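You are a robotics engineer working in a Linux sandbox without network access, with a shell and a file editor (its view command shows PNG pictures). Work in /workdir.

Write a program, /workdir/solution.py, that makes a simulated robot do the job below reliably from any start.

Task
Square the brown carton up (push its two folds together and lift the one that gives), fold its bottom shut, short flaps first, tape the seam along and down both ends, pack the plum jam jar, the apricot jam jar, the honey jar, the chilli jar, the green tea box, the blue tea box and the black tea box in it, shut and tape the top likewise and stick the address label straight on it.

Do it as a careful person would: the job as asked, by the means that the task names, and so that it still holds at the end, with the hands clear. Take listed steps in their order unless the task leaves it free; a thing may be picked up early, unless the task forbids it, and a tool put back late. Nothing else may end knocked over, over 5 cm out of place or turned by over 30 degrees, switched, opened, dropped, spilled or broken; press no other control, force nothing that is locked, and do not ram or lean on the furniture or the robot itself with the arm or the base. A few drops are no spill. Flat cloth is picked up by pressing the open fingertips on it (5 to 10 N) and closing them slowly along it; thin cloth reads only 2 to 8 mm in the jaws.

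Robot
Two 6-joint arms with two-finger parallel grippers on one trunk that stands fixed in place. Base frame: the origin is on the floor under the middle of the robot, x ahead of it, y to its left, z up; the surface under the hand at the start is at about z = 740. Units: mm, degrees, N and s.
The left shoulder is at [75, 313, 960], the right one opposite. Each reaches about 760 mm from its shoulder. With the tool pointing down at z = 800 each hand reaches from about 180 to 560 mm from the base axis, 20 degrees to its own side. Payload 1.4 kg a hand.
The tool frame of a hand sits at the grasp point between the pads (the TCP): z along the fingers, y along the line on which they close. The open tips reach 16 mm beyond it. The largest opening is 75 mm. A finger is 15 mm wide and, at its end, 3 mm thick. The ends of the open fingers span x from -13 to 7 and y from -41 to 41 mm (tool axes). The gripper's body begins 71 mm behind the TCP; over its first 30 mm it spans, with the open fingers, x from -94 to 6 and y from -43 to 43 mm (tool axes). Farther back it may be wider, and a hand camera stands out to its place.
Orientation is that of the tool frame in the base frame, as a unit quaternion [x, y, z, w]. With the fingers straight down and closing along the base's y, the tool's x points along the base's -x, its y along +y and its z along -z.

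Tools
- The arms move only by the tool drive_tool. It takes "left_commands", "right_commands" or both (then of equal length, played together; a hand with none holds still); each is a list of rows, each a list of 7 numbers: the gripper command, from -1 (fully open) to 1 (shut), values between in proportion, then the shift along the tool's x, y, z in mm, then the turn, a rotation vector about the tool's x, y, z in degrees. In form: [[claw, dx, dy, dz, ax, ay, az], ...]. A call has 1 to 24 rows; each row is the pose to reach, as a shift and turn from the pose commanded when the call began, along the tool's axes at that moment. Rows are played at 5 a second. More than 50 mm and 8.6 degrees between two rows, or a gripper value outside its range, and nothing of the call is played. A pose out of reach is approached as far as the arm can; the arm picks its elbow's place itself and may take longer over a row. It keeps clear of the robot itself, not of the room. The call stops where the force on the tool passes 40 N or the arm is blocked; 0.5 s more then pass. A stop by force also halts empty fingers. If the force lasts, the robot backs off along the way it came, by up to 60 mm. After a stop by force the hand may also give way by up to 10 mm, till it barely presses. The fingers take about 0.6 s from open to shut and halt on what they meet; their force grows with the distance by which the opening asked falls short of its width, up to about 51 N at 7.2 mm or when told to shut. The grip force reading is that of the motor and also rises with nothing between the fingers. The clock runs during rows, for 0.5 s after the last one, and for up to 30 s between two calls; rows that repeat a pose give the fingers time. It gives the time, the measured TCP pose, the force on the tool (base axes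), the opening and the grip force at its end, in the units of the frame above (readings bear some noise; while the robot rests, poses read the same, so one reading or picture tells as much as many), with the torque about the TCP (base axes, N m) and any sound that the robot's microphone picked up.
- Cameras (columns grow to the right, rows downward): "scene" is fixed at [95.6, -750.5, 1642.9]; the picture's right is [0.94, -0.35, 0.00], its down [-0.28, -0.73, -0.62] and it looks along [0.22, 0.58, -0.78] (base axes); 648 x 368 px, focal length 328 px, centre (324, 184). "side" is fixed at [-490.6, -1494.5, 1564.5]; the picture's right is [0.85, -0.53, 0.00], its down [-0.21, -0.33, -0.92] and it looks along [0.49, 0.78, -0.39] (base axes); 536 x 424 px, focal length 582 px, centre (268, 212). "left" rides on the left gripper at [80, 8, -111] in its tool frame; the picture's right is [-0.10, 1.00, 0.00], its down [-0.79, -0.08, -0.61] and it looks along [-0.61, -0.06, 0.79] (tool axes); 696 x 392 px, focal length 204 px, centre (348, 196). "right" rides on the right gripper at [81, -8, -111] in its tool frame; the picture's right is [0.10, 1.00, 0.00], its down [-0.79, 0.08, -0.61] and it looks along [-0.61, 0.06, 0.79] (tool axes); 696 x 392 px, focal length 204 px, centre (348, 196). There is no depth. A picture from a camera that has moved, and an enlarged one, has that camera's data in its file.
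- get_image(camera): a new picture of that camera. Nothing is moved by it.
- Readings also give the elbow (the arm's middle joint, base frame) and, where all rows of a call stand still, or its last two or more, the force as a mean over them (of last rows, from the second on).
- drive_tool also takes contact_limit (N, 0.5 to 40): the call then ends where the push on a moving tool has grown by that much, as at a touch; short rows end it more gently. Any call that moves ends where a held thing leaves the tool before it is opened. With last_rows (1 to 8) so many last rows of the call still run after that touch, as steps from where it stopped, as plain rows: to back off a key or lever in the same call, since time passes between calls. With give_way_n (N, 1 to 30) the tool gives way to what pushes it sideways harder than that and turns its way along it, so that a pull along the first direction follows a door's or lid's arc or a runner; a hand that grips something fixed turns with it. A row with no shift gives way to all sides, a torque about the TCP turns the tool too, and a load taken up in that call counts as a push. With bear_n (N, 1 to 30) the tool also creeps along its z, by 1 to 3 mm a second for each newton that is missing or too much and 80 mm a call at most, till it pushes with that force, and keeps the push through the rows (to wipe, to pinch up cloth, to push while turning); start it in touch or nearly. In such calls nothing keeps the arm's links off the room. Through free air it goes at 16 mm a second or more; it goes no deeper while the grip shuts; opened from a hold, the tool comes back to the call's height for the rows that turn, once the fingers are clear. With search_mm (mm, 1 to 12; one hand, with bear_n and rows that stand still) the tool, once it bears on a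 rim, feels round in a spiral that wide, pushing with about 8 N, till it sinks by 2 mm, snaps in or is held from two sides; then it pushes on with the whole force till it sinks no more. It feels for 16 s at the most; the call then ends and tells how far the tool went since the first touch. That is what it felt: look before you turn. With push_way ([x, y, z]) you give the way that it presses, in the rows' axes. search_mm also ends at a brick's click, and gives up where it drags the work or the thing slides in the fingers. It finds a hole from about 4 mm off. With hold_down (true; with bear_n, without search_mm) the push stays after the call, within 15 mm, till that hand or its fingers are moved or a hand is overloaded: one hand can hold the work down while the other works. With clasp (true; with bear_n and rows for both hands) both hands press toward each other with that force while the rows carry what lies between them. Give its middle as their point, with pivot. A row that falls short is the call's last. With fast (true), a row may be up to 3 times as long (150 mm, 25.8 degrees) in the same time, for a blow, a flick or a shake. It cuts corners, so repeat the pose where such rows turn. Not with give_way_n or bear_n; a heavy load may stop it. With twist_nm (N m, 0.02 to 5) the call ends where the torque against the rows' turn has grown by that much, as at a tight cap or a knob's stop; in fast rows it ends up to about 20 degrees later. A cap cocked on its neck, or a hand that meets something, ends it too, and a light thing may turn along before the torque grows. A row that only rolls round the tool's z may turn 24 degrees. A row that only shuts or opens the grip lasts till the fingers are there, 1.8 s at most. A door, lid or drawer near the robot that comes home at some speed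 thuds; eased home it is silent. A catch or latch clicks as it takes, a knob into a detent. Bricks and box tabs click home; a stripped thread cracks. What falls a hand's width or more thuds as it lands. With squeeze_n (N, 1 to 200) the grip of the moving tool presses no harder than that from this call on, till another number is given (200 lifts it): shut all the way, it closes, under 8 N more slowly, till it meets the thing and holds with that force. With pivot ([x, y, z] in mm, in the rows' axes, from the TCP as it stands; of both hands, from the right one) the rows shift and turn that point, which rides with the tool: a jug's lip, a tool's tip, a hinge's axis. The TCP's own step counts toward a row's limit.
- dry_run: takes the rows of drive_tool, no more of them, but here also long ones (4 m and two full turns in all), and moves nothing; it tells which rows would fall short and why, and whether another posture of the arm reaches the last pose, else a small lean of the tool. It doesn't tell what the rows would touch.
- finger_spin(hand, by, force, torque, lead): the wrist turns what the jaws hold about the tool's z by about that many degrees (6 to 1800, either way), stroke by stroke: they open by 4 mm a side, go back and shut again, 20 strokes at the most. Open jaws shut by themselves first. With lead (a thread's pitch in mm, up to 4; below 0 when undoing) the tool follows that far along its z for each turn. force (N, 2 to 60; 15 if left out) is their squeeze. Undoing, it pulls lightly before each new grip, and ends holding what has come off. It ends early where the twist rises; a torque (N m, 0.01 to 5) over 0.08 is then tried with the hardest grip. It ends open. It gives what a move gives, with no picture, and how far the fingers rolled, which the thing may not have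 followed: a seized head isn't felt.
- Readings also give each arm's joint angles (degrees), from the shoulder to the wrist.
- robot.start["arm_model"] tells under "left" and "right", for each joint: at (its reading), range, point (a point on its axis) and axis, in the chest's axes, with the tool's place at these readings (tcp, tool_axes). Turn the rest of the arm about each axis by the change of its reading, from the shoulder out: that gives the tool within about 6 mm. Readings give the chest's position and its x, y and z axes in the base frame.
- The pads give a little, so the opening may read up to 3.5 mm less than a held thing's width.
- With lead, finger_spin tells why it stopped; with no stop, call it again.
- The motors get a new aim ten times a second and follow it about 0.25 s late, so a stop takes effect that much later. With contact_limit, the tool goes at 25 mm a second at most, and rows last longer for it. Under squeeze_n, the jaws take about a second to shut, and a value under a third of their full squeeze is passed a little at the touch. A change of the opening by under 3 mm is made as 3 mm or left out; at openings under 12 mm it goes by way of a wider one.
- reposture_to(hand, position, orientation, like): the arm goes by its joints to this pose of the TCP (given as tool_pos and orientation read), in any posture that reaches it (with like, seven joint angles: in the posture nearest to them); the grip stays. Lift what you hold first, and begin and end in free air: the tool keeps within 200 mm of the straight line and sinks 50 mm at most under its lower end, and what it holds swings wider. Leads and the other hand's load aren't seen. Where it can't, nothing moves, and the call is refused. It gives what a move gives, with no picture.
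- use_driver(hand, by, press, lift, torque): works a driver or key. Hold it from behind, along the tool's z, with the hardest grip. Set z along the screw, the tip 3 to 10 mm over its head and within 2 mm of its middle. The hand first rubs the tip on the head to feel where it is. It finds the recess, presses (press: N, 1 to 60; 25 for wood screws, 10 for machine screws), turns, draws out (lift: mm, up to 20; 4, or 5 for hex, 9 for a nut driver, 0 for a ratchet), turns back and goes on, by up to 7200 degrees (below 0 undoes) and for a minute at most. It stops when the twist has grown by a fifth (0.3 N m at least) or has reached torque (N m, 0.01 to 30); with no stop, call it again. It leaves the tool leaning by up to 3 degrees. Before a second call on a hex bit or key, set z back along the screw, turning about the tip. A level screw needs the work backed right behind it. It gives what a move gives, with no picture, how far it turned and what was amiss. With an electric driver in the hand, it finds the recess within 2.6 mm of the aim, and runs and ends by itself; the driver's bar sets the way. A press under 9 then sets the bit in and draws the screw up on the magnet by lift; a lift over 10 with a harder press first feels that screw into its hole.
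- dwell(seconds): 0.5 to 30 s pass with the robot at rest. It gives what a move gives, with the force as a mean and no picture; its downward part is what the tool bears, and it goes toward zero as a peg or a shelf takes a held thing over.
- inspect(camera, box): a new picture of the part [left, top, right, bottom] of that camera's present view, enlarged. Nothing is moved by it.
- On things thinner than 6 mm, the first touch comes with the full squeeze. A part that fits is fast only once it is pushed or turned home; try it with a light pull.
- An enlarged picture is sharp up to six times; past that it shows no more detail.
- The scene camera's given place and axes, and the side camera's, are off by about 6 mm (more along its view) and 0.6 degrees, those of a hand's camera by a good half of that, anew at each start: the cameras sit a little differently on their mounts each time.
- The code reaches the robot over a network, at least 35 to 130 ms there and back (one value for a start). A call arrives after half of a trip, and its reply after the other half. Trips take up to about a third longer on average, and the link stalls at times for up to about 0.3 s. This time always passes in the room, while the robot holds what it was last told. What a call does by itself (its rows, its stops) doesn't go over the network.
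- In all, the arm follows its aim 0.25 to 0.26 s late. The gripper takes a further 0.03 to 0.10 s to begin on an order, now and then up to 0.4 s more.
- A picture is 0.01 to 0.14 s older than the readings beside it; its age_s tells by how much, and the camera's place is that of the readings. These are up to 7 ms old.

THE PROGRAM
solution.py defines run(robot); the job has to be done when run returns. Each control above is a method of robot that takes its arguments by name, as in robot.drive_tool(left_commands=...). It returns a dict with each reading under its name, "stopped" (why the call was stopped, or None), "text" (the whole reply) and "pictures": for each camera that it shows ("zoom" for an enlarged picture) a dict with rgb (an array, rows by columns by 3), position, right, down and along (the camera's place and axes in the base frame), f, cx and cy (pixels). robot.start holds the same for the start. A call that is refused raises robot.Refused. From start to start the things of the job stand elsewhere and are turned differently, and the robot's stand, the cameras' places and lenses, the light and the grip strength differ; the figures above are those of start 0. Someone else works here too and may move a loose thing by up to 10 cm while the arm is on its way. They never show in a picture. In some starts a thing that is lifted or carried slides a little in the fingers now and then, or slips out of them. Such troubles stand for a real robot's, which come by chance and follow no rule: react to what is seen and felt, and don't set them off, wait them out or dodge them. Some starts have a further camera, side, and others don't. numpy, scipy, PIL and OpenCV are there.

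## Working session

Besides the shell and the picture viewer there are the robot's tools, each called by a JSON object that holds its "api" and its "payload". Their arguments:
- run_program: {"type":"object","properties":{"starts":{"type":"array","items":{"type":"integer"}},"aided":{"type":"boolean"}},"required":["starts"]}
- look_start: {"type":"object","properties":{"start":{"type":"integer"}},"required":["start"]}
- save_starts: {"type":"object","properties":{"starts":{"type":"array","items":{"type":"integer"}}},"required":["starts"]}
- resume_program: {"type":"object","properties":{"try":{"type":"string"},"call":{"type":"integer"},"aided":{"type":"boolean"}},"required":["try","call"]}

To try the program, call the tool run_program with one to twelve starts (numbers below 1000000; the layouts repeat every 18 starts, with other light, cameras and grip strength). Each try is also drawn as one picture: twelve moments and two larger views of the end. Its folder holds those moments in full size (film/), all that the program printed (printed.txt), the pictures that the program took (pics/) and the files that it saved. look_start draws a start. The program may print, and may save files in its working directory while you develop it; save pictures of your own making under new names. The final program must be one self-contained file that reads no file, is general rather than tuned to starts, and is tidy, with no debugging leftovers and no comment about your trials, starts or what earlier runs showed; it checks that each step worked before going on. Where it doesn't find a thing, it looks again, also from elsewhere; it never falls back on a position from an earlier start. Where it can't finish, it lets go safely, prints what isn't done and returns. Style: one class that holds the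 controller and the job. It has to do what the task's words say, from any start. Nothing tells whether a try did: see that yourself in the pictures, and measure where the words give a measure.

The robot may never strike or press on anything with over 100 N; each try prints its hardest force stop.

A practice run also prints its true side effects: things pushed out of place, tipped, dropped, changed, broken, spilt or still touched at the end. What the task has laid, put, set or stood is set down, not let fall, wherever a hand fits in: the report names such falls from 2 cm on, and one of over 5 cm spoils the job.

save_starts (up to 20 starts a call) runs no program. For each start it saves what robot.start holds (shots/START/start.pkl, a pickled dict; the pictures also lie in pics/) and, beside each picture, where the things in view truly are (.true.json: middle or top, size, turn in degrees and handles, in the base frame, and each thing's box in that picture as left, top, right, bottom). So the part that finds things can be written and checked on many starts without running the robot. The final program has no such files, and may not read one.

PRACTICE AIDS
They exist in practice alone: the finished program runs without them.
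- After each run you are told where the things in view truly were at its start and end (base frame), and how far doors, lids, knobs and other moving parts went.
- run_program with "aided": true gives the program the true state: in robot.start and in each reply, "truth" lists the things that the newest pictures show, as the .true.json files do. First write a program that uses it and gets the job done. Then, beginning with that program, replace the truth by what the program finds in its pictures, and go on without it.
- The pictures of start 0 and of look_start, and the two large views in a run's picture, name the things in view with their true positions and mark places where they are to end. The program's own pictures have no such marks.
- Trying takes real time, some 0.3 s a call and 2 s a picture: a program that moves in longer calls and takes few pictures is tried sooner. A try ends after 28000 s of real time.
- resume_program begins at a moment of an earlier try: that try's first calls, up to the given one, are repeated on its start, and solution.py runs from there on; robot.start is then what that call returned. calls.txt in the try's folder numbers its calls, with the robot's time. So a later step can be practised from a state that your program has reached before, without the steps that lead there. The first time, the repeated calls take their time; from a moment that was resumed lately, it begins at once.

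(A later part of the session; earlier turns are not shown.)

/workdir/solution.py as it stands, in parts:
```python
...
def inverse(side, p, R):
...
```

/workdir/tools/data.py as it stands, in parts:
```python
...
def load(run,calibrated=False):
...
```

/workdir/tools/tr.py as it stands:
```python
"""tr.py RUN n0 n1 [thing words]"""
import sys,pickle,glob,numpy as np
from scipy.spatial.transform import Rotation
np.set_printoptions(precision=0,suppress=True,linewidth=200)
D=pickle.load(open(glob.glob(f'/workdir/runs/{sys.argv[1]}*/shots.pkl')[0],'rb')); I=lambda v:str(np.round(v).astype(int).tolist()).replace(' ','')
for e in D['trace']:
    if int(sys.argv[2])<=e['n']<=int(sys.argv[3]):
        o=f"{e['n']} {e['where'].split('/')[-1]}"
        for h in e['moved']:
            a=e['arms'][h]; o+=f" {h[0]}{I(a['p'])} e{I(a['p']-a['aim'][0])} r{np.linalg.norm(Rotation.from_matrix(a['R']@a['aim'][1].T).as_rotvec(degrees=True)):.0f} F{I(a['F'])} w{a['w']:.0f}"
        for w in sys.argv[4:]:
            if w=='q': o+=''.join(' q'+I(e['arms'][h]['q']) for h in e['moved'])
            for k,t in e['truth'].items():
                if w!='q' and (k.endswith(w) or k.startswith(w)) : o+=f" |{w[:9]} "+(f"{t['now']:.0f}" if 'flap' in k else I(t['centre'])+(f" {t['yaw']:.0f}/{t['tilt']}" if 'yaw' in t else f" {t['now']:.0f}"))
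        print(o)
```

```bash
cd /workdir && for r in runs/073_* runs/077_*; do echo -n "$(basename $r | sed 's/_start/:/') "; sed -n '/== survey/,/== standing/p' $r/printed.txt | grep "carton \[" | grep -v "wall 2 " | sed 's/.*carton \[ *//; s/\] d=.*true \[ */ /; s/bb.*//' | awk '{printf "(x%d s%d w%d%s) ", $1,$4,$NF,($11>850?"U":"")}'; echo; done
```

```text
073:54 (x410 s-39 w28) (x413 s-53 w28) (x410 s-59 w28) (x408 s4 w94) (x457 s-2 w88) (x421 s-2 w88U) 
073:55 (x365 s-5 w86) (x457 s-9 w81) (x417 s-11 w77U) 
073:56 (x485 s3 w94) (x412 s-1 w90U) 
073:57 (x495 s4 w94) (x413 s-14 w77U) 
073:58 (x381 s-4 w86) (x456 s-6 w84) (x415 s-5 w86U) 
073:59 (x451 s4 w94) (x415 s-8 w83U) 
073:60 (x452 s3 w94) (x418 s-1 w87U) 
073:61 (x435 s3 w94) (x416 s-4 w85U) 
073:62 (x478 s-2 w88) (x433 s-7 w82U) 
073:63 (x421 s4 w94) (x425 s-10 w71) (x443 s-11 w78) (x443 s-11 w78) (x415 s-1 w88U) 
073:64 (x462 s4 w94) (x417 s-5 w84U) 
073:65 (x345 s-2 w87) (x453 s-6 w84) (x415 s-5 w86U) 
077:66 
077:67 (x497 s4 w94) (x417 s-5 w85U) 
077:68 (x534 s4 w94) (x430 s-3 w87U) 
077:69 (x482 s0 w94) (x415 s-7 w84U) 
077:70 (x384 s-7 w83) (x445 s-17 w72) (x447 s-8 w82) (x446 s-8 w82) (x415 s-2 w87U) 
077:71 (x460 s2 w92) (x417 s-8 w82U) 
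077:72 (x391 s4 w94) (x457 s0 w89) (x421 s-5 w85U) 
077:73 (x380 s4 w94) (x457 s0 w90) (x415 s0 w89U) 
077:74 (x483 s5 w94) (x410 s-5 w85U) 
077:75 (x482 s-4 w85) (x416 s-7 w82U) 
077:76 (x386 s-13 w77) (x442 s-18 w72) (x445 s-21 w69) (x444 s-20 w69) (x445 s-14 w76) (x444 s-14 w76) (x443 s-8 w81) (x443 s-9 w81) (x417 s0 w90U) 
077:77 (x453 s-49 w66) (x453 s-49 w39) (x452 s-51 w39) (x469 s4 w94) (x416 s-6 w85U) 
```

```bash
cd /workdir && python - <<'EOF'
import pickle,glob,numpy as np
for f in sorted(glob.glob('/workdir/runs/07[37]*/shots.pkl')):
    D=pickle.load(open(f,'rb')); o=''; T=D['trace']
    for i,e in enumerate(T):
        if 'square_up/wait' in e['where']:
            def w(e):
                t=e['truth']
                for k in ('left wall','right wall'):
                    if 'brown carton '+k in t: return f"{t['brown carton '+k]['now']:.0f}"
                if 'brown carton back wall' in t: return f"{180-t['brown carton back wall']['now']:.0f}"
                return '?'
            l=e['arms']['left']; r=e['arms']['right']
            o+=' | '+' '.join(w(x) for x in T[i-5:i+4])+f" el{np.round(l['p']-l['aim'][0]).astype(int)} er{np.round(r['p']-r['aim'][0]).astype(int)} x{l['p'][0]:.0f}"
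    print(f.split('/')[3][1:].replace('_start',':'),o)
EOF
```

```text
73:54  | 28 96 96 88 135 135 94 94 94 el[  1  18 -13] er[ 12 -22  25] x364
73:55  | 52 93 98 89 135 135 88 86 86 el[ 10  20 -18] er[  7 -23  25] x362
73:56  | 46 96 100 87 135 135 94 94 94 el[ -4  16 -16] er[ 16 -10  38] x439
73:57  | 48 95 98 85 135 135 94 94 94 el[ -3  16 -17] er[ 16 -24  21] x409
73:58  | 52 96 99 85 135 135 87 86 86 el[-2 15 -7] er[ 39 -27  20] x346
73:59  | 48 94 99 90 135 135 94 94 94 el[  1  18 -19] er[ 12 -22  27] x409
73:60  | 50 88 88 77 135 135 94 94 94 el[  6  15 -12] er[ 12 -30  15] x381
73:61  | 49 92 95 87 135 135 94 94 94 el[ -1  15 -18] er[ 13 -23  26] x385
73:62  | 48 73 74 68 135 135 89 88 88 el[  1  17 -16] er[ 11 -23  16] x430
73:63  | 49 74 74 70 135 135 94 94 94 el[ -2  17 -14] er[ 13 -24  18] x357
73:64  | 44 95 100 86 135 135 94 94 94 el[  7  21 -15] er[ 11 -18  34] x481
73:65  | 50 93 98 88 135 135 89 87 87 el[  0  16 -18] er[ 14 -23  25] x349
77:66 
77:67  | 46 94 99 90 135 135 94 94 94 el[ -1  21 -23] er[ 16 -12  39] x456
77:68  | 44 94 98 87 135 135 94 94 94 el[ -2  17 -20] er[ 14 -11  38] x493
77:69  | 48 93 99 89 135 135 94 94 94 el[  5  20 -20] er[ 13 -19  27] x442
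77:70  | 52 94 95 89 135 135 86 83 83 el[ -5  12 -15] er[ 37 -23  21] x344
77:71  | 49 97 101 89 135 135 92 92 92 el[ 12  21 -20] er[  1 -18  24] x473
77:72  | 49 93 97 87 135 135 94 94 94 el[ -8  19 -24] er[ 23 -21  24] x333
77:73  | 48 94 98 89 135 135 94 94 94 el[  8  19 -22] er[13 -8 37] x364
77:74  | 47 95 100 88 135 135 94 94 94 el[ -2  20 -23] er[ 15 -10  39] x442
77:75  | 48 75 80 70 135 135 88 85 85 el[ -8  14 -16] er[ 16 -27  20] x405
77:76  | 50 94 96 84 135 135 80 77 77 el[-7  8 -6] er[ 41 -24  19] x345
77:77  | 48 85 91 86 95 96 66 39 39 el[  5  24 -26] er[ 19 -83  -6] x412 | 39 95 96 90 135 135 94 94 94 el[  4  24 -21] er[ 13 -16  28] x438
```

```bash
cd /workdir && grep -v "trouble t=" runs/077_start69/printed.txt | sed -n '/\[4[67][0-9]|/,/\[51/p' | cut -c1-150 | head -12; python tools/tr.py 077_start69 475 481 "tea box" | cut -c1-230; python tools/tr.py 077_start69 487 492 "tea box" | cut -c1-230; grep -v "trouble t=" runs/077_start76/printed.txt | sed -n '/\[53[0-9]|/,/\[58/p' | cut -c1-150 | head -12; python tools/tr.py 077_start76 537 545 "tea box" | cut -c1-230
```

```text
  [473|77] blue [541 302  60] d=[1 2 0] s=0.67 k=0/1 blue e=[-6.  1.] z=774 yaw e=3
  [475|78] blue [544 303  57] d=[ 2  1 -2] s=0.86 k=0/1 blue e=[-3.  2.] z=774 yaw e=0
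  !! [480|78] pack_next:1429/take_good:1337/take:1291
Trying again: the left hand has missed a good.
  [486|79] blue [544 304  57] d=[0 1 0] s=0.88 k=0/1 blue e=[-3.  3.] z=774 yaw e=0
  !! [491|79] pack_next:1429/take_good:1337/take:1291
Trying again: the left hand has missed a good.
  [497|80] blue [544 303  57] d=[ 1 -1  0] s=0.90 k=0/1 blue e=[-3.  2.] z=774 yaw e=-0
  [505|81] carton [393  19  50   1   1   1  -4   2] d=[0 0 0] s=0.92 k=0/1 true [399.  20. 792.] yaw 50 wall 89 bb90 fb90 lb90 rb90 bt1 ft1 lt0 rt0
== packing: n=516 t=1062 shots=81
  [532|83] carton [430 -55  55   1   0   1   1   4] d=[2 5 1] s=0.93 k=0/1 true [436. -56. 792.] yaw 54 wall 89 bb90 fb90 lb90 rb90 bt2 ft1 lt0 rt0
== sliding it back: n=532 t=1085 shots=83
476 take_good:1335 l[567,307,839] e[22,3,-1] r6 F[-5,0,-2] w70 |tea box [371,-19,777] 50/0 |tea box [547,301,774] 57/0 |tea box [427,50,777] -130/0
477 settle:868 l[554,307,811] e[10,3,-29] r1 F[3,1,-2] w70 |tea box [371,-19,777] 50/0 |tea box [547,301,774] 57/0 |tea box [427,50,777] -130/0
478 take:1289 l[532,303,785] e[-13,0,-25] r4 F[5,1,-2] w70 |tea box [371,-19,777] 50/0 |tea box [547,301,774] 57/0 |tea box [427,50,777] -130/0
479 settle:868 l[552,306,827] e[7,2,18] r3 F[0,0,0] w70 |tea box [371,-19,777] 50/0 |tea box [547,301,774] 57/0 |tea box [427,50,777] -130/0
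480 jaws:875 l[550,306,829] e[6,2,19] r3 F[-1,-1,-2] w0 |tea box [371,-19,777] 50/0 |tea box [547,301,774] 57/0 |tea box [427,50,777] -130/0
481 jaws:875 l[551,306,829] e[6,2,20] r3 F[-1,0,-1] w25 |tea box [371,-19,777] 50/0 |tea box [547,301,774] 57/0 |tea box [427,50,777] -130/0
487 take_good:1335 l[561,307,834] e[17,2,-6] r4 F[-2,0,-2] w70 |tea box [371,-19,777] 50/0 |tea box [547,301,774] 57/0 |tea box [427,50,777] -130/0
488 settle:868 l[574,309,837] e[30,4,-3] r7 F[-3,0,-1] w70 |tea box [371,-19,777] 50/0 |tea box [547,301,774] 57/0 |tea box [427,50,777] -130/0
489 take:1289 l[528,303,781] e[-16,-2,-29] r5 F[5,1,-2] w70 |tea box [371,-19,777] 50/0 |tea box [547,301,774] 57/0 |tea box [427,50,777] -130/0
490 settle:868 l[562,306,835] e[18,1,26] r5 F[5,0,-1] w70 |tea box [371,-19,777] 50/0 |tea box [547,301,774] 57/0 |tea box [427,50,777] -130/0
491 jaws:875 l[562,306,835] e[18,1,26] r5 F[4,1,-1] w0 |tea box [371,-19,777] 50/0 |tea box [547,301,774] 57/0 |tea box [427,50,777] -130/0
492 jaws:875 l[562,306,835] e[17,1,26] r5 F[4,1,0] w25 |tea box [371,-19,777] 50/0 |tea box [547,301,774] 57/0 |tea box [427,50,777] -130/0
  [537|93] blue [437 358  21] d=[-3 -3  0] s=0.85 k=0/1 blue e=[-4.  3.] z=774 yaw e=0
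  !! [542|93] pack_next:1429/take_good:1337/take:1291
Trying again: the left hand has missed a good.
  !! [555|97] pack_next:1429/take_good:1330/check_good:1349
Trying again: a good is not as it was.
  [561|98] blue [352 370   5] d=[-2  0  1] s=0.86 k=0/1 blue e=[-6.  2.] z=774 yaw e=1
  [568|99] carton [399  18  50   1  -1   4   1   3] d=[0 0 0] s=0.92 k=0/1 true [388.  20. 792.] yaw 49 wall 88 bb90 fb90 lb90 rb90 bt0 ft1 lt1 rt0
  [580|100] black [448 473   0] d=[-3  0  0] s=0.77 k=0/1 black e=[-5.  4.] z=774 yaw e=0
538 take_good:1335 l[436,356,841] e[-2,-2,2] r1 F[0,0,0] w70 |tea box [581,392,774] -6/0 |tea box [441,355,774] -159/0 |tea box [453,469,774] -180/0
539 settle:868 l[442,360,841] e[4,1,2] r1 F[-4,0,0] w70 |tea box [581,392,774] -6/0 |tea box [441,355,774] -159/0 |tea box [453,469,774] -180/0
540 take:1289 l[435,359,810] e[-3,0,1] r1 F[0,0,0] w70 |tea box [581,392,774] -6/0 |tea box [379,363,774] -176/0 |tea box [453,469,774] -180/0
541 settle:868 l[444,357,812] e[6,-2,2] r1 F[-4,0,0] w70 |tea box [581,392,774] -6/0 |tea box [358,368,774] -176/0 |tea box [453,469,774] -180/0
542 jaws:875 l[445,356,812] e[7,-2,2] r2 F[-2,0,1] w0 |tea box [581,392,774] -6/0 |tea box [358,368,774] -176/0 |tea box [453,469,774] -180/0
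543 jaws:875 l[446,356,812] e[7,-2,2] r2 F[-2,1,1] w25 |tea box [581,392,774] -6/0 |tea box [358,368,774] -176/0 |tea box [453,469,774] -180/0
544 recover:2014 l[441,356,856] e[-1,-4,-3] r1 F[0,0,-1] w25 |tea box [581,392,774] -6/0 |tea box [358,368,774] -176/0 |tea box [453,469,774] -180/0
545 resume:817 |tea box [581,392,774] -6/0 |tea box [358,368,774] -176/0 |tea box [453,469,774] -180/0
```

```bash
cd /workdir && python tools/tr.py 077_start69 474 480 q | cut -c1-230; python tools/tr.py 077_start69 496 503 q | cut -c1-230; python - <<'EOF'
import sys; sys.path.insert(0,'/workdir'); sys.path.insert(0,'/workdir/tools')
import pickle,glob,numpy as np
from solution import *
rows=[]
for f in sorted(glob.glob('/workdir/runs/07[37]*/shots.pkl')):
    D=pickle.load(open(f,'rb')); T=D['trace']
    for i,e in enumerate(T):
        if 'take/jaws' in e['where'] and 'take/jaws' not in T[i-1]['where']:
            h=e['moved'][0]; a=T[i-1]['arms'][h]; side=-1 if h=='left' else 1
            qc=inverse(side,*a['command'][:2]); rows.append((np.linalg.norm(a['p']-a['aim'][0]),f.split('/')[3],e['n'],h,a['q'].round(),(qc-a['q']).round(1),(a['p']-a['aim'][0]).round()))
rows.sort(key=lambda r:-r[0]); print(len(rows),np.percentile([r[0] for r in rows],[50,75,90,95]))
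for r in rows[:14]: print(round(r[0]),*r[1:])
EOF
```

```text
474 move:964 l[544,304,863] e[2,1,3] r1 F[-1,-1,1] w70 q[-7,62,38,78,85,56]
476 take_good:1335 l[567,307,839] e[22,3,-1] r6 F[-5,0,-2] w70 q[-6,68,30,76,85,53]
477 settle:868 l[554,307,811] e[10,3,-29] r1 F[3,1,-2] w70 q[-6,72,30,77,85,53]
478 take:1289 l[532,303,785] e[-13,0,-25] r4 F[5,1,-2] w70 q[-6,71,39,74,85,53]
479 settle:868 l[552,306,827] e[7,2,18] r3 F[0,0,0] w70 q[-6,66,37,74,85,53]
480 jaws:875 l[550,306,829] e[6,2,19] r3 F[-1,-1,-2] w0 q[-6,66,37,74,85,53]
496 move:964 l[553,304,855] e[8,-1,-5] r2 F[-1,0,0] w70 q[-6,65,33,78,84,54]
498 take_good:1335 l[536,301,817] e[-9,-3,-22] r3 F[5,1,-1] w70 q[-6,67,39,75,84,53]
499 settle:868 l[551,304,856] e[6,0,17] r3 F[3,-1,0] w70 q[-6,62,38,75,84,52]
500 take:1289 l[548,305,806] e[3,1,-4] r1 F[-5,0,0] w70 q[-6,69,37,73,85,53]
501 settle:868 l[545,305,812] e[0,1,2] r1 F[1,0,0] w70 q[-6,69,35,76,85,54]
502 jaws:875 l[544,305,816] e[-1,1,7] r1 F[1,0,4] w39 q[-6,69,34,77,85,54]
503 jaws:875 l[545,305,817] e[0,1,7] r1 F[0,-1,1] w39 q[-6,70,33,77,85,54]
342 [3.1 5.7 7.8 8.9]
31 077_start69 491 left [-6. 66. 35. 73. 84. 54.] [-0.3 -1.1 -0.1 -0.1 -0.8  0.3] [18.  1. 26.]
25 077_start71 572 right [  -1.   55.   72.   46.   99. -111.] [ 0.4  6.  -1.5  1.8 -1.7 -0.3] [12. -1. 22.]
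19 077_start69 480 left [-6. 66. 37. 74. 85. 53.] [ 0.4 -0.4 -2.4  1.7  0.4 -0.4] [ 7.  2. 18.]
12 073_start57 141 left [24. 77. 33. 33. 86. -1.] [-0.  -0.6 -0.5 -0.5 -0.9  0.3] [-8. -5. -7.]
11 077_start77 372 left [-26.  38.  96.  45. 100. -81.] [-0.1  0.6 -0.  -0.2  0.7 -0.3] [8. 7. 3.]
10 077_start74 255 right [ -1.  31. 124.  27.  98. -81.] [ 0.2  1.  -0.6 -0.6  0.6 -0.6] [10.  1.  2.]
10 077_start74 568 right [ -2.  30. 125.  26.  98. -83.] [-0.1  1.2 -0.6 -0.8  0.5 -0.3] [ 9. -2.  3.]
10 077_start71 465 left [-14.  51.  71.  52.  98. -91.] [-0.4  1.4 -0.8  0.2  0.6  0.4] [8. 4. 4.]
10 077_start71 118 left [ 38.  27. 114.  34.  90.  38.] [ 0.4  0.6 -0.6  0.1  0.7  0.3] [ 8. -6.  1.]
10 073_start58 620 left [-12.  52.  74.  28.  81. -14.] [-0.1  1.9 -1.7 -0.6  0.4  0.4] [2. 8. 5.]
10 073_start54 623 left [  -5.   33.  104.   42.   97. -103.] [ 0.2  0.9 -0.4 -0.2 -0.5  0.4] [ 9. -1.  4.]
9 077_start75 525 left [ -3.  67.  56.  10.  72. -14.] [ 0.2  1.9 -1.8 -0.1  0.4  0.4] [ 5. -3.  8.]
9 073_start60 276 right [ -13.   58.   68.   45.   96. -110.] [-0.4  1.2 -0.4 -0.1  0.6 -0.7] [ 8. -2.  4.]
9 073_start64 400 left [-32.  24. 119.  34.  82.  95.] [ 0.5  1.  -0.7 -0.1 -0.6  0.3] [8. 4. 4.]
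```

```bash
cd /workdir && python - <<'EOF'
import sys; sys.path.insert(0,'/workdir'); sys.path.insert(0,'/workdir/tools')
import pickle,glob,numpy as np
from solution import *
np.set_printoptions(precision=1,suppress=True,linewidth=200)
rows=[]
for f in sorted(glob.glob('/workdir/runs/07[37]*/shots.pkl')):
    D=pickle.load(open(f,'rb')); T=D['trace']
    for i,e in enumerate(T):
        w=e['where']
        if (w.split('/')[-1].split(':')[0] in('take_good','take') or w.startswith(('take_good/settle','take/settle'))) and e['moved']==['left']:
            a=e['arms']['left']; qc=inverse(-1,*a['command'][:2])
            rows.append((a['q'][2],np.linalg.norm(a['p']-a['aim'][0]),a['q'][3],f.split('/')[3],e['n'],w,a['q'],qc))
R=np.array([r[:3] for r in rows])
for lo,hi in ((20,33),(33,40),(40,45),(45,50),(50,60),(60,80),(80,120),(120,165)):
    m=(R[:,0]>=lo)&(R[:,0]<hi)
    if m.any(): print(lo,hi,m.sum(),np.percentile(R[m,1],[50,90,100]))
for r in rows:
    if r[0]<45: print(r[3][2:],r[4],r[5].split('/')[-1][:10],round(r[1]),r[6][1:4],(r[7]-r[6])[1:4])
EOF
```

```text
20 33 7 [17.8 30.5 31.1]
33 40 35 [ 5.4 26.1 33.5]
40 45 21 [ 5.8 14.5 27.3]
45 50 23 [ 4.3 11.1 26. ]
50 60 136 [ 4.4 10.6 17.5]
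60 80 316 [ 3.5  8.9 25. ]
80 120 350 [ 3.6  6.3 11.2]
120 165 141 [3.7 6.5 8.9]
3_start56 456 take_good: 3 [63.4 40.7 77.3] [ 0.9  1.4 -1. ]
3_start56 457 settle:835 7 [63.6 42.5 76.5] [ 0.7  0.2 -0.1]
3_start56 462 take:1256 9 [63.4 41.2 77.7] [-0.9 -3.   2.5]
3_start57 137 take_good: 7 [70.5 37.8 31.7] [ 2.2 -1.2 -0.3]
3_start57 138 settle:835 12 [72.4 33.6 32.9] [ 1.3 -0.1  0.6]
3_start57 139 take:1251 7 [78.6 27.2 35.9] [-0.   1.7 -0.7]
3_start57 140 settle:835 12 [76.7 33.2 33. ] [-0.6 -0.5 -0.5]
3_start57 143 take:1256 27 [73.5 34.7 34.9] [-2.8  0.3  0.1]
3_start61 612 take_good: 2 [62.1 43.4 76.9] [ 1.4  0.2 -0.5]
3_start61 613 take:1251 6 [66.1 42.  75.3] [ 1.8 -1.5  0.2]
3_start61 614 settle:835 2 [67.3 41.1 77. ] [ 1.3 -1.1  0.8]
3_start61 617 take:1256 7 [63.5 40.5 79.5] [-1.8 -0.8  0.8]
3_start64 135 take_good: 1 [71.4 30.5 45.6] [ 2.1 -3.4  2.2]
3_start64 136 take:1251 5 [73.3 34.1 41.5] [ 0.4  1.3 -2. ]
3_start64 137 settle:835 4 [73.1 34.7 39.6] [-1.6  1.2 -1. ]
3_start64 140 take:1256 20 [69.  37.2 42.2] [-2.4  0.3  0.1]
7_start67 119 take_good: 5 [69.7 37.4 36.9] [ 1.7 -2.1 -0.5]
7_start67 120 settle:868 9 [71.1 34.  38.3] [1.  0.3 0. ]
7_start67 121 take:1289 12 [71.4 42.3 31.9] [ 1.4 -1.4 -1. ]
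7_start67 122 settle:868 9 [72.6 38.4 31.9] [ 0.7 -0.8 -1. ]
7_start67 125 take:1294 13 [70.6 36.1 38.1] [-1.1 -2.9  2.1]
7_start68 448 take_good: 3 [63.8 40.  77.9] [ 1.8 -2.3  1.3]
7_start68 449 settle:868 2 [64.6 38.6 78.5] [ 1.8 -1.9  1. ]
7_start68 450 take:1289 3 [68.7 37.6 76.8] [ 1.6 -1.8  0. ]
7_start68 451 settle:868 4 [69.2 36.4 77.5] [ 1.7 -1.2  1.6]
7_start68 454 take:1294 5 [65.1 37.1 79.8] [-1.  -1.8  1.8]
7_start68 498 take_good: 3 [72.9 40.1 77.9] [ 1.3  0.5 -0.8]
7_start68 499 settle:868 1 [72.7 41.2 76.8] [ 1.9 -0.6  0.3]
7_start68 500 take:1289 2 [75.9 41.3 73.9] [ 1.3  0.3 -0.8]
7_start68 503 take:1294 9 [74.7 37.4 80.2] [-3.   0.9 -0. ]
7_start69 416 take_good: 3 [66.  34.8 78.1] [ 1.2 -1.2  1.5]
7_start69 417 settle:868 4 [66.  34.6 78.1] [ 1.4 -1.   2.1]
7_start69 418 take:1289 1 [67.7 39.  73.7] [-0.2  2.5 -2.2]
7_start69 421 take:1294 17 [65.7 32.4 77.2] [ 1.9 -1.8  5.1]
7_start69 476 take_good: 23 [68.4 29.8 76.2] [ 1.1 -0.7  6. ]
7_start69 477 settle:868 31 [71.7 30.3 76.8] [-2.2  0.8  9.5]
7_start69 478 take:1289 28 [70.6 39.2 73.7] [-1.4 -1.1 -0.3]
7_start69 479 settle:868 19 [66.  37.5 73.8] [-0.4 -2.4  1.7]
7_start69 487 take_good: 18 [68.5 30.7 76.6] [ 1.2 -2.2  5.9]
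7_start69 488 settle:868 30 [69.5 28.1 75.4] [ 0.6 -0.6 11.2]
7_start69 489 take:1289 33 [71.8 38.3 74.9] [-2.4 -0.6 -1.2]
7_start69 490 settle:868 31 [66.2 35.1 73.4] [-1.1 -0.1 -0.1]
7_start69 498 take_good: 24 [66.6 39.4 75.1] [-1.3 -0.8 -0.2]
7_start69 499 settle:868 18 [62.5 37.7 75.4] [-0.6 -1.9  1.5]
7_start69 500 take:1289 5 [69.1 36.6 73.4] [ 0.9 -1.7  0.8]
7_start69 501 settle:868 2 [69.3 35.1 76. ] [ 0.6 -0.7  1.1]
7_start69 504 take:1294 2 [64.1 36.  77.4] [-0.4 -1.6  1.5]
7_start70 471 take:1289 6 [70.3 34.2 82.4] [0.8 0.4 0.3]
7_start70 472 settle:868 2 [70.  36.5 81.3] [ 1.1  0.8 -0.7]
7_start70 475 take:1294 6 [62.7 42.2 78.9] [-1.8  1.1 -0.4]
7_start71 408 take:1294 6 [62.3 44.4 69.6] [-1.9 -0.2  0.4]
7_start71 421 take_good: 3 [64.4 40.9 70.3] [ 1.4  0.2 -0.7]
7_start71 422 settle:868 6 [64.3 40.7 69.3] [ 1.9 -1.7  0.3]
7_start71 424 settle:868 4 [66.  44.9 63.8] [ 1.4 -1.   0.1]
7_start71 427 take:1294 15 [65.5 40.1 71.6] [-1.6 -2.8  1.9]
7_start74 494 take_good: 4 [63.9 39.2 76.8] [ 2.  -2.3  0.7]
7_start74 495 settle:868 3 [65.2 37.2 78.8] [ 1.6 -1.2  1.5]
7_start74 496 take:1289 4 [69.5 35.5 77.6] [ 0.8 -0.  -1. ]
7_start74 497 settle:868 7 [69.9 37.  77.2] [ 0.4  0.8 -0.6]
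7_start74 500 take:1294 3 [66.6 33.1 81.6] [-2.2  1.1  0.1]
7_start75 146 take_good: 4 [70.  42.5 25.1] [ 0.2  3.  -2.8]
7_start75 152 take:1294 27 [70.8 44.3 25.2] [-3.  -1.3  0.4]
7_start75 450 take:1294 15 [63.8 44.  74.2] [-3.1  0.1  0.3]
```

```bash
cd /workdir && python - <<'EOF'
import sys; sys.path.insert(0,'/workdir'); sys.path.insert(0,'/workdir/tools')
import pickle,glob,numpy as np
from solution import *
np.set_printoptions(precision=1,suppress=True,linewidth=200)
for f in sorted(glob.glob('/workdir/runs/07[37]*/shots.pkl')):
    D=pickle.load(open(f,'rb')); T=D['trace']; er=D['shots'][-1]['errors']
    o=f.split('/')[3][2:]
    for k,(h,side) in enumerate((('left',-1),('right',1))):
        Q=np.array([e['arms'][h]['q'] for e in T]); C=np.array([inverse(side,*e['arms'][h]['command'][:2]) for e in T]); j=Q[:,3].argmax(); m=C[:,3].argmax()
        o+=f" | {h[0]} e4={er[k][3]:.1f} maxq4={Q[j,3]:.1f} (cmd {C[j,3]:.1f}) maxcmd {C[m,3]:.1f} (q {Q[m,3]:.1f} q6 {Q[m,5]:.0f})"
    print(o)
import json
s=pickle.load(open(glob.glob('/workdir/shots/*/start.pkl')[0],'rb')); print([(j['range']) for j in s['arm_model']['left']['joints']] if 'joints' in s['arm_model']['left'] else s['arm_model']['left'].keys()); print([k for k in s.keys()])
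EOF
```

```text
3_start54 | l e4=-3.3 maxq4=82.4 (cmd 82.3) maxcmd 82.6 (q 81.9 q6 -4) | r e4=-2.6 maxq4=87.2 (cmd 86.8) maxcmd 86.8 (q 86.0 q6 -17)
3_start55 | l e4=0.3 maxq4=82.1 (cmd 82.5) maxcmd 82.5 (q 82.1 q6 -5) | r e4=-3.6 maxq4=86.8 (cmd 86.8) maxcmd 87.5 (q 85.6 q6 -8)
3_start56 | l e4=2.0 maxq4=83.0 (cmd 82.7) maxcmd 82.7 (q 83.0 q6 -84) | r e4=-2.4 maxq4=86.8 (cmd 86.8) maxcmd 87.5 (q 85.7 q6 -12)
3_start57 | l e4=-2.3 maxq4=83.4 (cmd 84.4) maxcmd 84.4 (q 83.4 q6 50) | r e4=1.4 maxq4=86.7 (cmd 86.8) maxcmd 86.8 (q 86.7 q6 76)
3_start58 | l e4=-4.4 maxq4=87.0 (cmd 87.0) maxcmd 87.0 (q 87.0 q6 -17) | r e4=1.9 maxq4=86.0 (cmd 86.9) maxcmd 86.9 (q 86.0 q6 71)
3_start59 | l e4=0.8 maxq4=82.2 (cmd 82.5) maxcmd 82.7 (q 82.0 q6 81) | r e4=-3.7 maxq4=87.4 (cmd 86.8) maxcmd 87.5 (q 85.3 q6 -12)
3_start60 | l e4=-1.4 maxq4=86.1 (cmd 86.1) maxcmd 86.1 (q 86.1 q6 23) | r e4=3.2 maxq4=86.5 (cmd 86.8) maxcmd 86.8 (q 86.0 q6 74)
3_start61 | l e4=0.3 maxq4=83.0 (cmd 82.6) maxcmd 82.7 (q 82.1 q6 -86) | r e4=-1.2 maxq4=86.9 (cmd 86.8) maxcmd 86.8 (q 85.9 q6 -13)
3_start62 | l e4=3.0 maxq4=83.3 (cmd 83.3) maxcmd 83.3 (q 83.3 q6 11) | r e4=-0.2 maxq4=86.2 (cmd 86.8) maxcmd 87.5 (q 85.9 q6 -10)
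3_start63 | l e4=1.6 maxq4=82.3 (cmd 82.3) maxcmd 82.7 (q 82.3 q6 -6) | r e4=4.0 maxq4=83.8 (cmd 86.8) maxcmd 87.5 (q 83.1 q6 70)
3_start64 | l e4=2.1 maxq4=86.3 (cmd 86.8) maxcmd 86.8 (q 86.2 q6 -15) | r e4=-0.7 maxq4=86.8 (cmd 86.8) maxcmd 86.8 (q 86.3 q6 -17)
3_start65 | l e4=1.2 maxq4=82.7 (cmd 82.4) maxcmd 82.8 (q 81.8 q6 89) | r e4=1.8 maxq4=86.7 (cmd 86.8) maxcmd 86.8 (q 86.7 q6 71)
7_start66 | l e4=3.6 maxq4=82.3 (cmd 82.0) maxcmd 82.6 (q 82.0 q6 -6) | r e4=-0.2 maxq4=81.1 (cmd 81.0) maxcmd 81.6 (q 81.0 q6 -4)
7_start67 | l e4=-2.7 maxq4=81.9 (cmd 84.2) maxcmd 84.2 (q 81.9 q6 6) | r e4=-3.5 maxq4=87.6 (cmd 86.8) maxcmd 87.5 (q 85.9 q6 -9)
7_start68 | l e4=0.9 maxq4=84.4 (cmd 86.8) maxcmd 86.8 (q 84.4 q6 3) | r e4=-2.3 maxq4=86.6 (cmd 86.8) maxcmd 87.5 (q 85.1 q6 -12)
7_start69 | l e4=4.3 maxq4=82.1 (cmd 82.4) maxcmd 86.6 (q 75.4 q6 54) | r e4=-0.8 maxq4=87.3 (cmd 86.8) maxcmd 86.8 (q 86.4 q6 -16)
7_start70 | l e4=-2.2 maxq4=84.3 (cmd 84.3) maxcmd 84.3 (q 84.3 q6 -8) | r e4=-0.8 maxq4=87.1 (cmd 86.8) maxcmd 86.8 (q 87.1 q6 72)
7_start71 | l e4=2.4 maxq4=85.1 (cmd 86.8) maxcmd 86.8 (q 84.3 q6 -16) | r e4=2.2 maxq4=86.6 (cmd 86.8) maxcmd 86.8 (q 85.4 q6 -15)
7_start72 | l e4=-2.9 maxq4=82.0 (cmd 82.6) maxcmd 82.7 (q 80.2 q6 53) | r e4=-3.6 maxq4=87.5 (cmd 86.8) maxcmd 86.8 (q 86.5 q6 -17)
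7_start73 | l e4=-0.2 maxq4=81.7 (cmd 82.0) maxcmd 82.0 (q 81.7 q6 84) | r e4=-3.6 maxq4=87.0 (cmd 86.8) maxcmd 87.5 (q 85.6 q6 -9)
7_start74 | l e4=2.5 maxq4=81.6 (cmd 81.7) maxcmd 81.7 (q 81.4 q6 87) | r e4=-2.3 maxq4=86.6 (cmd 86.8) maxcmd 87.5 (q 86.6 q6 -13)
7_start75 | l e4=-2.6 maxq4=81.8 (cmd 83.9) maxcmd 83.9 (q 81.8 q6 51) | r e4=0.9 maxq4=87.0 (cmd 86.8) maxcmd 86.8 (q 87.0 q6 74)
7_start76 | l e4=-4.5 maxq4=81.8 (cmd 81.6) maxcmd 82.3 (q 81.2 q6 83) | r e4=1.6 maxq4=86.6 (cmd 86.8) maxcmd 86.8 (q 86.6 q6 71)
7_start77 | l e4=0.1 maxq4=81.7 (cmd 80.9) maxcmd 82.3 (q 81.3 q6 -8) | r e4=-3.7 maxq4=86.9 (cmd 86.8) maxcmd 86.8 (q 86.5 q6 -15)
dict_keys(['at', 'range', 'point', 'axis', 'slides', 'tcp', 'tool_axes'])
['stopped', 'text', 'time', 'left_tool_pos', 'left_orientation', 'left_wrist_force', 'left_moment', 'left_gripper_width', 'left_grip_force', 'left_joint angles', 'left_elbow', 'right_tool_pos', 'right_orientation', 'right_wrist_force', 'right_moment', 'right_gripper_width', 'right_grip_force', 'right_joint angles', 'right_elbow', 'chest position', 'chest axes', 'pictures', 'arm_model']
```

```bash
cd /workdir && cat src/i_label.py; sed -n 36,170p src/e_sight.py; cat tools/sub.py tools/m.py src/mk.sh; sed -n 90,130p tools/sim.py
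```

```text
    # ------------------------------------------------------------ the label

    def turn_for_label(self):
        """Slide the shut carton round until its seam runs across, clear of the gun's own place."""
        aside = max(-50, shifted(self.gun.home, 126, 28)[1] + 215)
        goal = vec(max(420, self.table.near + 115), aside, 2)
        for _ in range(3):
            self.slide(goal, 64, 124, 27, 9, 0)
            if length(self.carton.x[:2] - goal[:2]) < 30 and abs(self.carton.x[2] - goal[2]) < 12:
                return
        raise RuntimeError("the carton doesn't slide into place")

    def take_label(self):
        arm, label = self.right, self.label
        self.find_label(self.views_of(label_shape(label.x)[0].mean(0), [arm], 2, 260, (55, 90)))
        was = label.x
        pitches = np.arange(35, 66, 5)
        room = self.room(arm, [placed(on_label(-39, 2, pitch), was, FEEDER_HEIGHT) for pitch in pitches], self.surroundings())
        pinch = on_label(-39, 2, pitches[np.minimum(room, 12).argmax()], 49)
        self.site = (was, FEEDER_HEIGHT)
        self.approach(right=moved(backed(pinch, 40), 70 * Z), hold=2)
        if not self.on_feeder():
            raise RuntimeError("the label is not where it was")
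        self.work(right=backed(pinch, 40), settle=1)
        self.work(right=pinch, step=10, settle=2)
        self.jaws(arm, SHUT, 20)
        self.work(right=[moved(pinch, vec(x, 0, z), grip=SHUT) for x, z in ((-8, 15), (-15, 40), (-20, 90), (-20, 130))],
                  step=10, hold=1)
        if self.on_feeder():
            raise RuntimeError("the right hand has missed the label")
        arm.held, arm.source, arm.girth = label, placed(pinch, *self.site), 0
        self.carry(arm, vec(*product((-25, 25), (0,), (25, 70, 110), (20,))))

    def on_feeder(self):
        """Whether the right hand's camera shows the label where it was found."""
        view = self.photo(self.right)
        pixels = project(view, place([vec(*product((0, 15, 30), (-15, 0, 15), (FEEDER_HEIGHT,)))], self.label.x)[0])
        return np.median(sample(look(view, "white"), pixels)) > .4

    def label_in_hand(self):
        """Hold the label over the carton, and measure how far to its side and how askew it hangs."""
        def shape(x):
            hanging = (LABEL @ rot(Z, x[2]).T + (39 + x[0], x[1], 0)) @ rot(Y, 44 + x[3]).T @ rot(X, x[4]).T
            return place([hanging + (-12, 0, 222.5 + x[5])], self.site[0])

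        self.approach(right=on_label(-12, 120, 35), settle=1)
        end = self.site[0][2]
        views = self.photos(self.left, shape(np.zeros(6))[0].mean(0), 240, 2, rises=(40, 70), turns=(end - 40, end + 40))
        best = fit(views, "white", shape, np.zeros(6), (8, 8, 8, 8, 2, 5), reaches=(25, 16, 10, 6, 4))
        return best.x[1:3] * (best.support > .7)

    def stick_label(self):
        """Lay the label's far end on the near flap, press it on, let go, and dab the rest down."""
        def held(x, z, grip=SHUT):
            return on_label(x, z, 35, grip, 39 * sin(askew) - aside, -askew)

        arm = self.right
        self.site = (shifted(self.carton.x, -42, 0, 90), 102.5)
        aside, askew = self.label_in_hand()
        self.approach(dabbing(120, 80))
        self.work(right=held(-12, 80), settle=2)
        self.work(right=held(-12, 64), step=5)
        self.work(right=[held(x, z) for x, z in ((-24, 45), (-32, 25), (-36, 12), (-38, 4))], step=8, hold=1)
        self.work(dabbing(45, 20), settle=1)
        self.work([dabbing(45, 0), dabbing(45, 0, 8)], step=8, hold=1)
        self.jaws(arm, 14)
        self.carry(arm)
        arm.held, self.label.stuck = None, True
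        self.work(right=[backed(held(-38, 4, 14), back) for back in (15, 40)], step=6)
        self.work(right=moved(backed(held(-38, 4, 14), 100), 30 * Z))
        stops = 45, 20, -5, -28, -48
        for a, b in zip(stops, stops[1:]):
            self.work([dabbing(a, 0), dabbing(a, 12), dabbing(b, 12), dabbing(b, 0), dabbing(b, 0, 8)], step=10, hold=1)
        self.work([dabbing(stops[-1], 0), dabbing(stops[-1], 70)])

    def label_carton(self):
        if not self.label.stuck:
            self.take_label()
            self.stick_label()
        self.rest(self.right, self.left)
        views = self.views_of(vec(*self.carton.x[:2], TABLE + 104), self.arms, 1, 300, (55, 85))
        self.find_carton(*self.arms, views=views)
        aim = shifted(self.carton.x, -42, 0, 90)
        found = search(views, "white", lambda x: place([LABEL + 104.5 * Z], x), aim, (15, 15, 10), (), 40, 16, 8)
        if found.support < .6 or abs(found.x[2] - aim[2]) > 8:
            raise RuntimeError("the label doesn't lie straight on the carton")

    # ------------------------------------------------------------ finding things

    def survey(self):
        """Calibrate both arms on the flat carton, then find the table and all that is on it."""
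        self.rest(self.right, self.left)
        views, guess, yaws = [self.photo(arm) for arm in self.arms], vec(430, -20, 0), np.arange(-60., 61, 5)
        spread = (.5, .7, .7, 3, 1.5, 3, 10, 10, 10, 3, 3, 6, .4, .4, .4)

        def calibrated(x):
            self.left.errors, self.right.errors = x[3:18], x[18:]
            for view in views:
                self.aim_camera(view)
            return flat_carton(x)

        for _ in range(3):
            guess = scan(views, "board", flat_carton, guess, (200, 220), yaws, step=20)[0][0]
            views = []
            for arm in (self.right, self.left):
                views += self.photos(arm, vec(*guess[:2], TABLE), 310, 12, rises=(48, 90), spread=True)
                self.rest(arm)
            starts = scan(views, "board", flat_carton, guess, (140, 140), yaws, step=20, count=2)
            best = max((fit(views, "board", calibrated, np.r_[x, np.zeros(30)], (30, 30, 10, *spread, *spread),
                            reaches=(30, 25, 18, 12, 8, 5, 3, 3)) for x, _ in starts), key=lambda one: one.support)
            sound = best.support > .75 and (best.matched < .4 * best.seen).sum() < 3
            calibrated(best.x * sound)
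            for arm in self.arms:
                arm.aim = self.pose(arm)._replace(grip=SHUT)
            if sound:
                break
        else:
            raise RuntimeError("the flat carton is not to be seen")
        self.carton = SimpleNamespace(name="the carton", x=best.x[:3], stance=None, maybe=[])
        views += self.photos(self.right, vec(430, -430, TABLE), 380, 3)
        self.rest(self.right)
        views += self.photos(self.left, vec(470, 330, TABLE), 400, 4)
        chart = carve(views, "white", 0)
        ahead, across = np.median(chart[:, 60:-60], 1), np.median(chart[50:90, 200:], 0)
        self.table = SimpleNamespace(near=GRID[2 + (ahead[4:] - ahead[:-4])[:60].argmax(), 0, 0],
                                     middle=GRID[0, 202 + (across[4:] - across[:-4]).argmin(), 1] - 615)
        self.rest(self.left)
        side = vec(self.table.near + 180, self.table.middle - 400, 0)
        self.gun = SimpleNamespace(name="the tape gun", x=side)
        self.find_gun(views[24:27], 250)
        self.gun.home = self.gun.x
        self.label = SimpleNamespace(name="the label", x=side, stuck=False)
        self.find_label(views[24:27], 250)
        self.find_goods(views)
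        self.surveyed = True

    def locate(self, thing, name, guesses, views, extent, arms, tries=3):
        """Fit a thing to pictures, else to new ones from elsewhere. Gives the number of the best guess.

        A guess is (shape, x, spread), the first the likeliest; extent is the span, turn and step of the search.
        """
        others = [corners(block) for block in self.things(thing)]
        for attempt in range(tries):
            if attempt or not views:
                views = self.views_of(np.vstack(guesses[0][0](thing.x)).mean(0), arms, 3 - len(arms) + attempt)
            fits = [search(views, name, *guess, others, *extent) for guess in guesses]
            k = np.argmax([one.support - .001 * length(one.x[:2] - guess[1][:2]) + .04 * (guess is guesses[0])
                           for one, guess in zip(fits, guesses)])
            if fits[k].support > .6 - .07 * attempt and fits[k].errors[:2].max() < 3:
                thing.x, thing.support = fits[k].x, fits[k].support
                return k
        raise RuntimeError(f"{thing.name} is not to be seen")

    def views_of(self, target, arms, count=1, distance=360, rises=(38, 75)):
        views = []
        for arm in arms:
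            views += self.photos(arm, target, distance, count, rises=rises)
            if len(arms) > 1:
                self.rest(arm)
        return views

    def find_gun(self, views=None, span=110):
        extent = span, 176 if span > 150 else 32, 10
        self.locate(self.gun, "red", [(gun_shape, self.gun.x, (15, 15, 10))], views, extent, [self.right])

    def find_label(self, views, span=110):
        extent = span, 64 if span > 150 else 32, 8
        self.locate(self.label, "white", [(label_shape, self.label.x, (15, 15, 10))], views, extent, [self.right])

    def find_carton(self, *arms, views=None, turn=32):
        """Measure the carton's stance, place, shear and upper flaps, by the cameras of the given hands."""
        def spread(stance):
            return (20, 20, 8, .3 if stance.lower else 8, *[3 if stance is LYING else 6] * 4) if stance else (20, 20, 8)

        ways = self.carton_ways()
        guesses = [(carton_shape(stance), x, spread(stance)) for x, stance in ways]
        best = self.locate(self.carton, "board", guesses, views, (120, turn, 12), arms)
        self.carton.stance, self.carton.maybe = ways[best][1], []

    def expect(self, *ways):
        """Note the ways (x, stance) in which the carton may come to stand, the likeliest first."""
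        (self.carton.x, self.carton.stance), *self.carton.maybe = ways

    def find_goods(self, views):
        """Find the goods that are not on the list, looking over the table part by part if need be."""
        spots = ((200, 350), (380, 400), (250, 50), (250, -250), (150, 450), (400, 200))
        for ahead, aside in (*spots, (None, None)):
            for name, count in GOODS.items():
                missing = count - sum(good.look == name for good in self.goods)
                for merit, good in self.candidates(views, name, missing) if missing else ():
                    free = all(length(good.x[:2] - other.x[:2]) > 38 for other in self.goods)
                    if missing and free and merit > .3:
                        self.goods.append(good)
                        missing -= 1
            if len(self.goods) == sum(GOODS.values()):
                return
            if ahead:
                arm, target = self.left if aside > 0 else self.right, vec(self.table.near + ahead, aside, TABLE)
                self.rest(self.other(arm))
                views = views[-8:] + self.photos(arm, target, 360, 3)
        raise RuntimeError("not all the goods are to be seen")

    def candidates(self, views, name, count):
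        """Goods of one look that the pictures may show, standing or lying, the likeliest first."""
        others, found = [corners(block) for block in self.things()], []
        ways = ((JAR[0], 0), (JAR[1], 0), (JAR[1], 180)) if name == "gold" else product(TEA, (0,))
        for size, turn in ways:
            height, yaws = 60 if size is JAR[0] else 23, turn + np.arange(0, 1 if size is JAR[0] else 180, 15.)
            for p in peaks(carve(views, name, height, others) * self.on_table(GRID, 10), count + 2):
                good = SimpleNamespace(name="a good", look=name, size=size, floor=0.0, packed=False)
                near = [view for view in views if not sample(view.hidden, project(view, p + Z * height), 1.0)]
                near = sorted(near, key=lambda view: length((view.p - p) * (1, 1, .3)))[:5]
                if len(near) > 1:
                    x, score = scan(near, name, good_shape(good), p * (1, 1, 0), (30, 30), yaws, others, 5)[0]
                    result = fit(near, name, good_shape(good), x, (10, 10, 20), others, (6, 4, 3))
                    good.x, doubt = result.x, .1 if standing(size) else .13 if self.surveyed else .2
                    if size is JAR[1]:
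                        doubt += .5 * max(.7 - carve(near, "dull", 0, others, place([JAR_FOOT], good.x)[0]).mean(), 0)
                    found.append(((score + result.support) / 2 - doubt, good))
        return sorted(found, key=lambda entry: -entry[0])

def sub(p,*pairs):
    p='/workdir/src/'+p.removesuffix('.py')+'.py' if '/' not in p else p; s=open(p).read()
    for a,b in zip(pairs[::2],pairs[1::2]):
        assert s.count(a)==1,(p,a,s.count(a)); s=s.replace(a,b)
    open(p,'w').write(s)
def between(p,a,b,new):
    p='/workdir/src/'+p.removesuffix('.py')+'.py' if '/' not in p else p; s=open(p).read(); assert s.count(a)==1,(a,s.count(a)); i=s.index(a); j=s.index(b,i) if b else len(s)
    open(p,'w').write(s[:i]+new+s[j:])
def main(d):
    first=getattr(d,'k',0); steps=[('survey',)]+list(d.steps())
    for k,(name,*step) in enumerate(steps):
        if k<first: continue
        if k>globals().get('LAST',99): break
        d.tag=name; d.attempt(*step) if step else d.survey(); d.k=k+1; d.mark(f's{k+1}'); d.report(name)
#!/bin/bash
# mk.sh final | mk.sh MAINFILE [run state]
cd /workdir; cat src/[a-k]_*.py > solution.py
if [ "$1" = final ]; then cat src/z_run.py >> solution.py; exit; fi
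cat src/dev.py >> solution.py
if [ -n "$2" ]; then f=$(ls runs/$2*/state_$3.txt); echo "STATE='$(cut -d' ' -f2 $f)'" >> solution.py; echo "resume $(dirname $f) call $(cut -d' ' -f1 $f)"; fi
cat $1 >> solution.py
        t=time.process_time(); d.worst={}
        try: step(*args)
        except Exception: print(i,name," ".join(f"{f.name}:{f.lineno}" for f in traceback.extract_tb(sys.exc_info()[2])),sys.exc_info()[1]); return d
        if k==0: print('layout',i,vars(d.table),'C',d.carton.x,'G',d.gun.x,'L',d.label.x)
        txt='; '.join(f'{w} {h} {v[1]}' for (w,h,_),v in d.worst.items())
        if txt or os.environ.get('V'): print(f' {k} {name} t={d.robot.t:.0f} cpu={time.process_time()-t:.0f}: {txt}')
    print(' total',round(d.robot.t),'calls',d.n)
    return d
if __name__=='__main__':
    for i in sys.argv[1:]: simulate(int(i),int(os.environ.get('LAST',99)))
```

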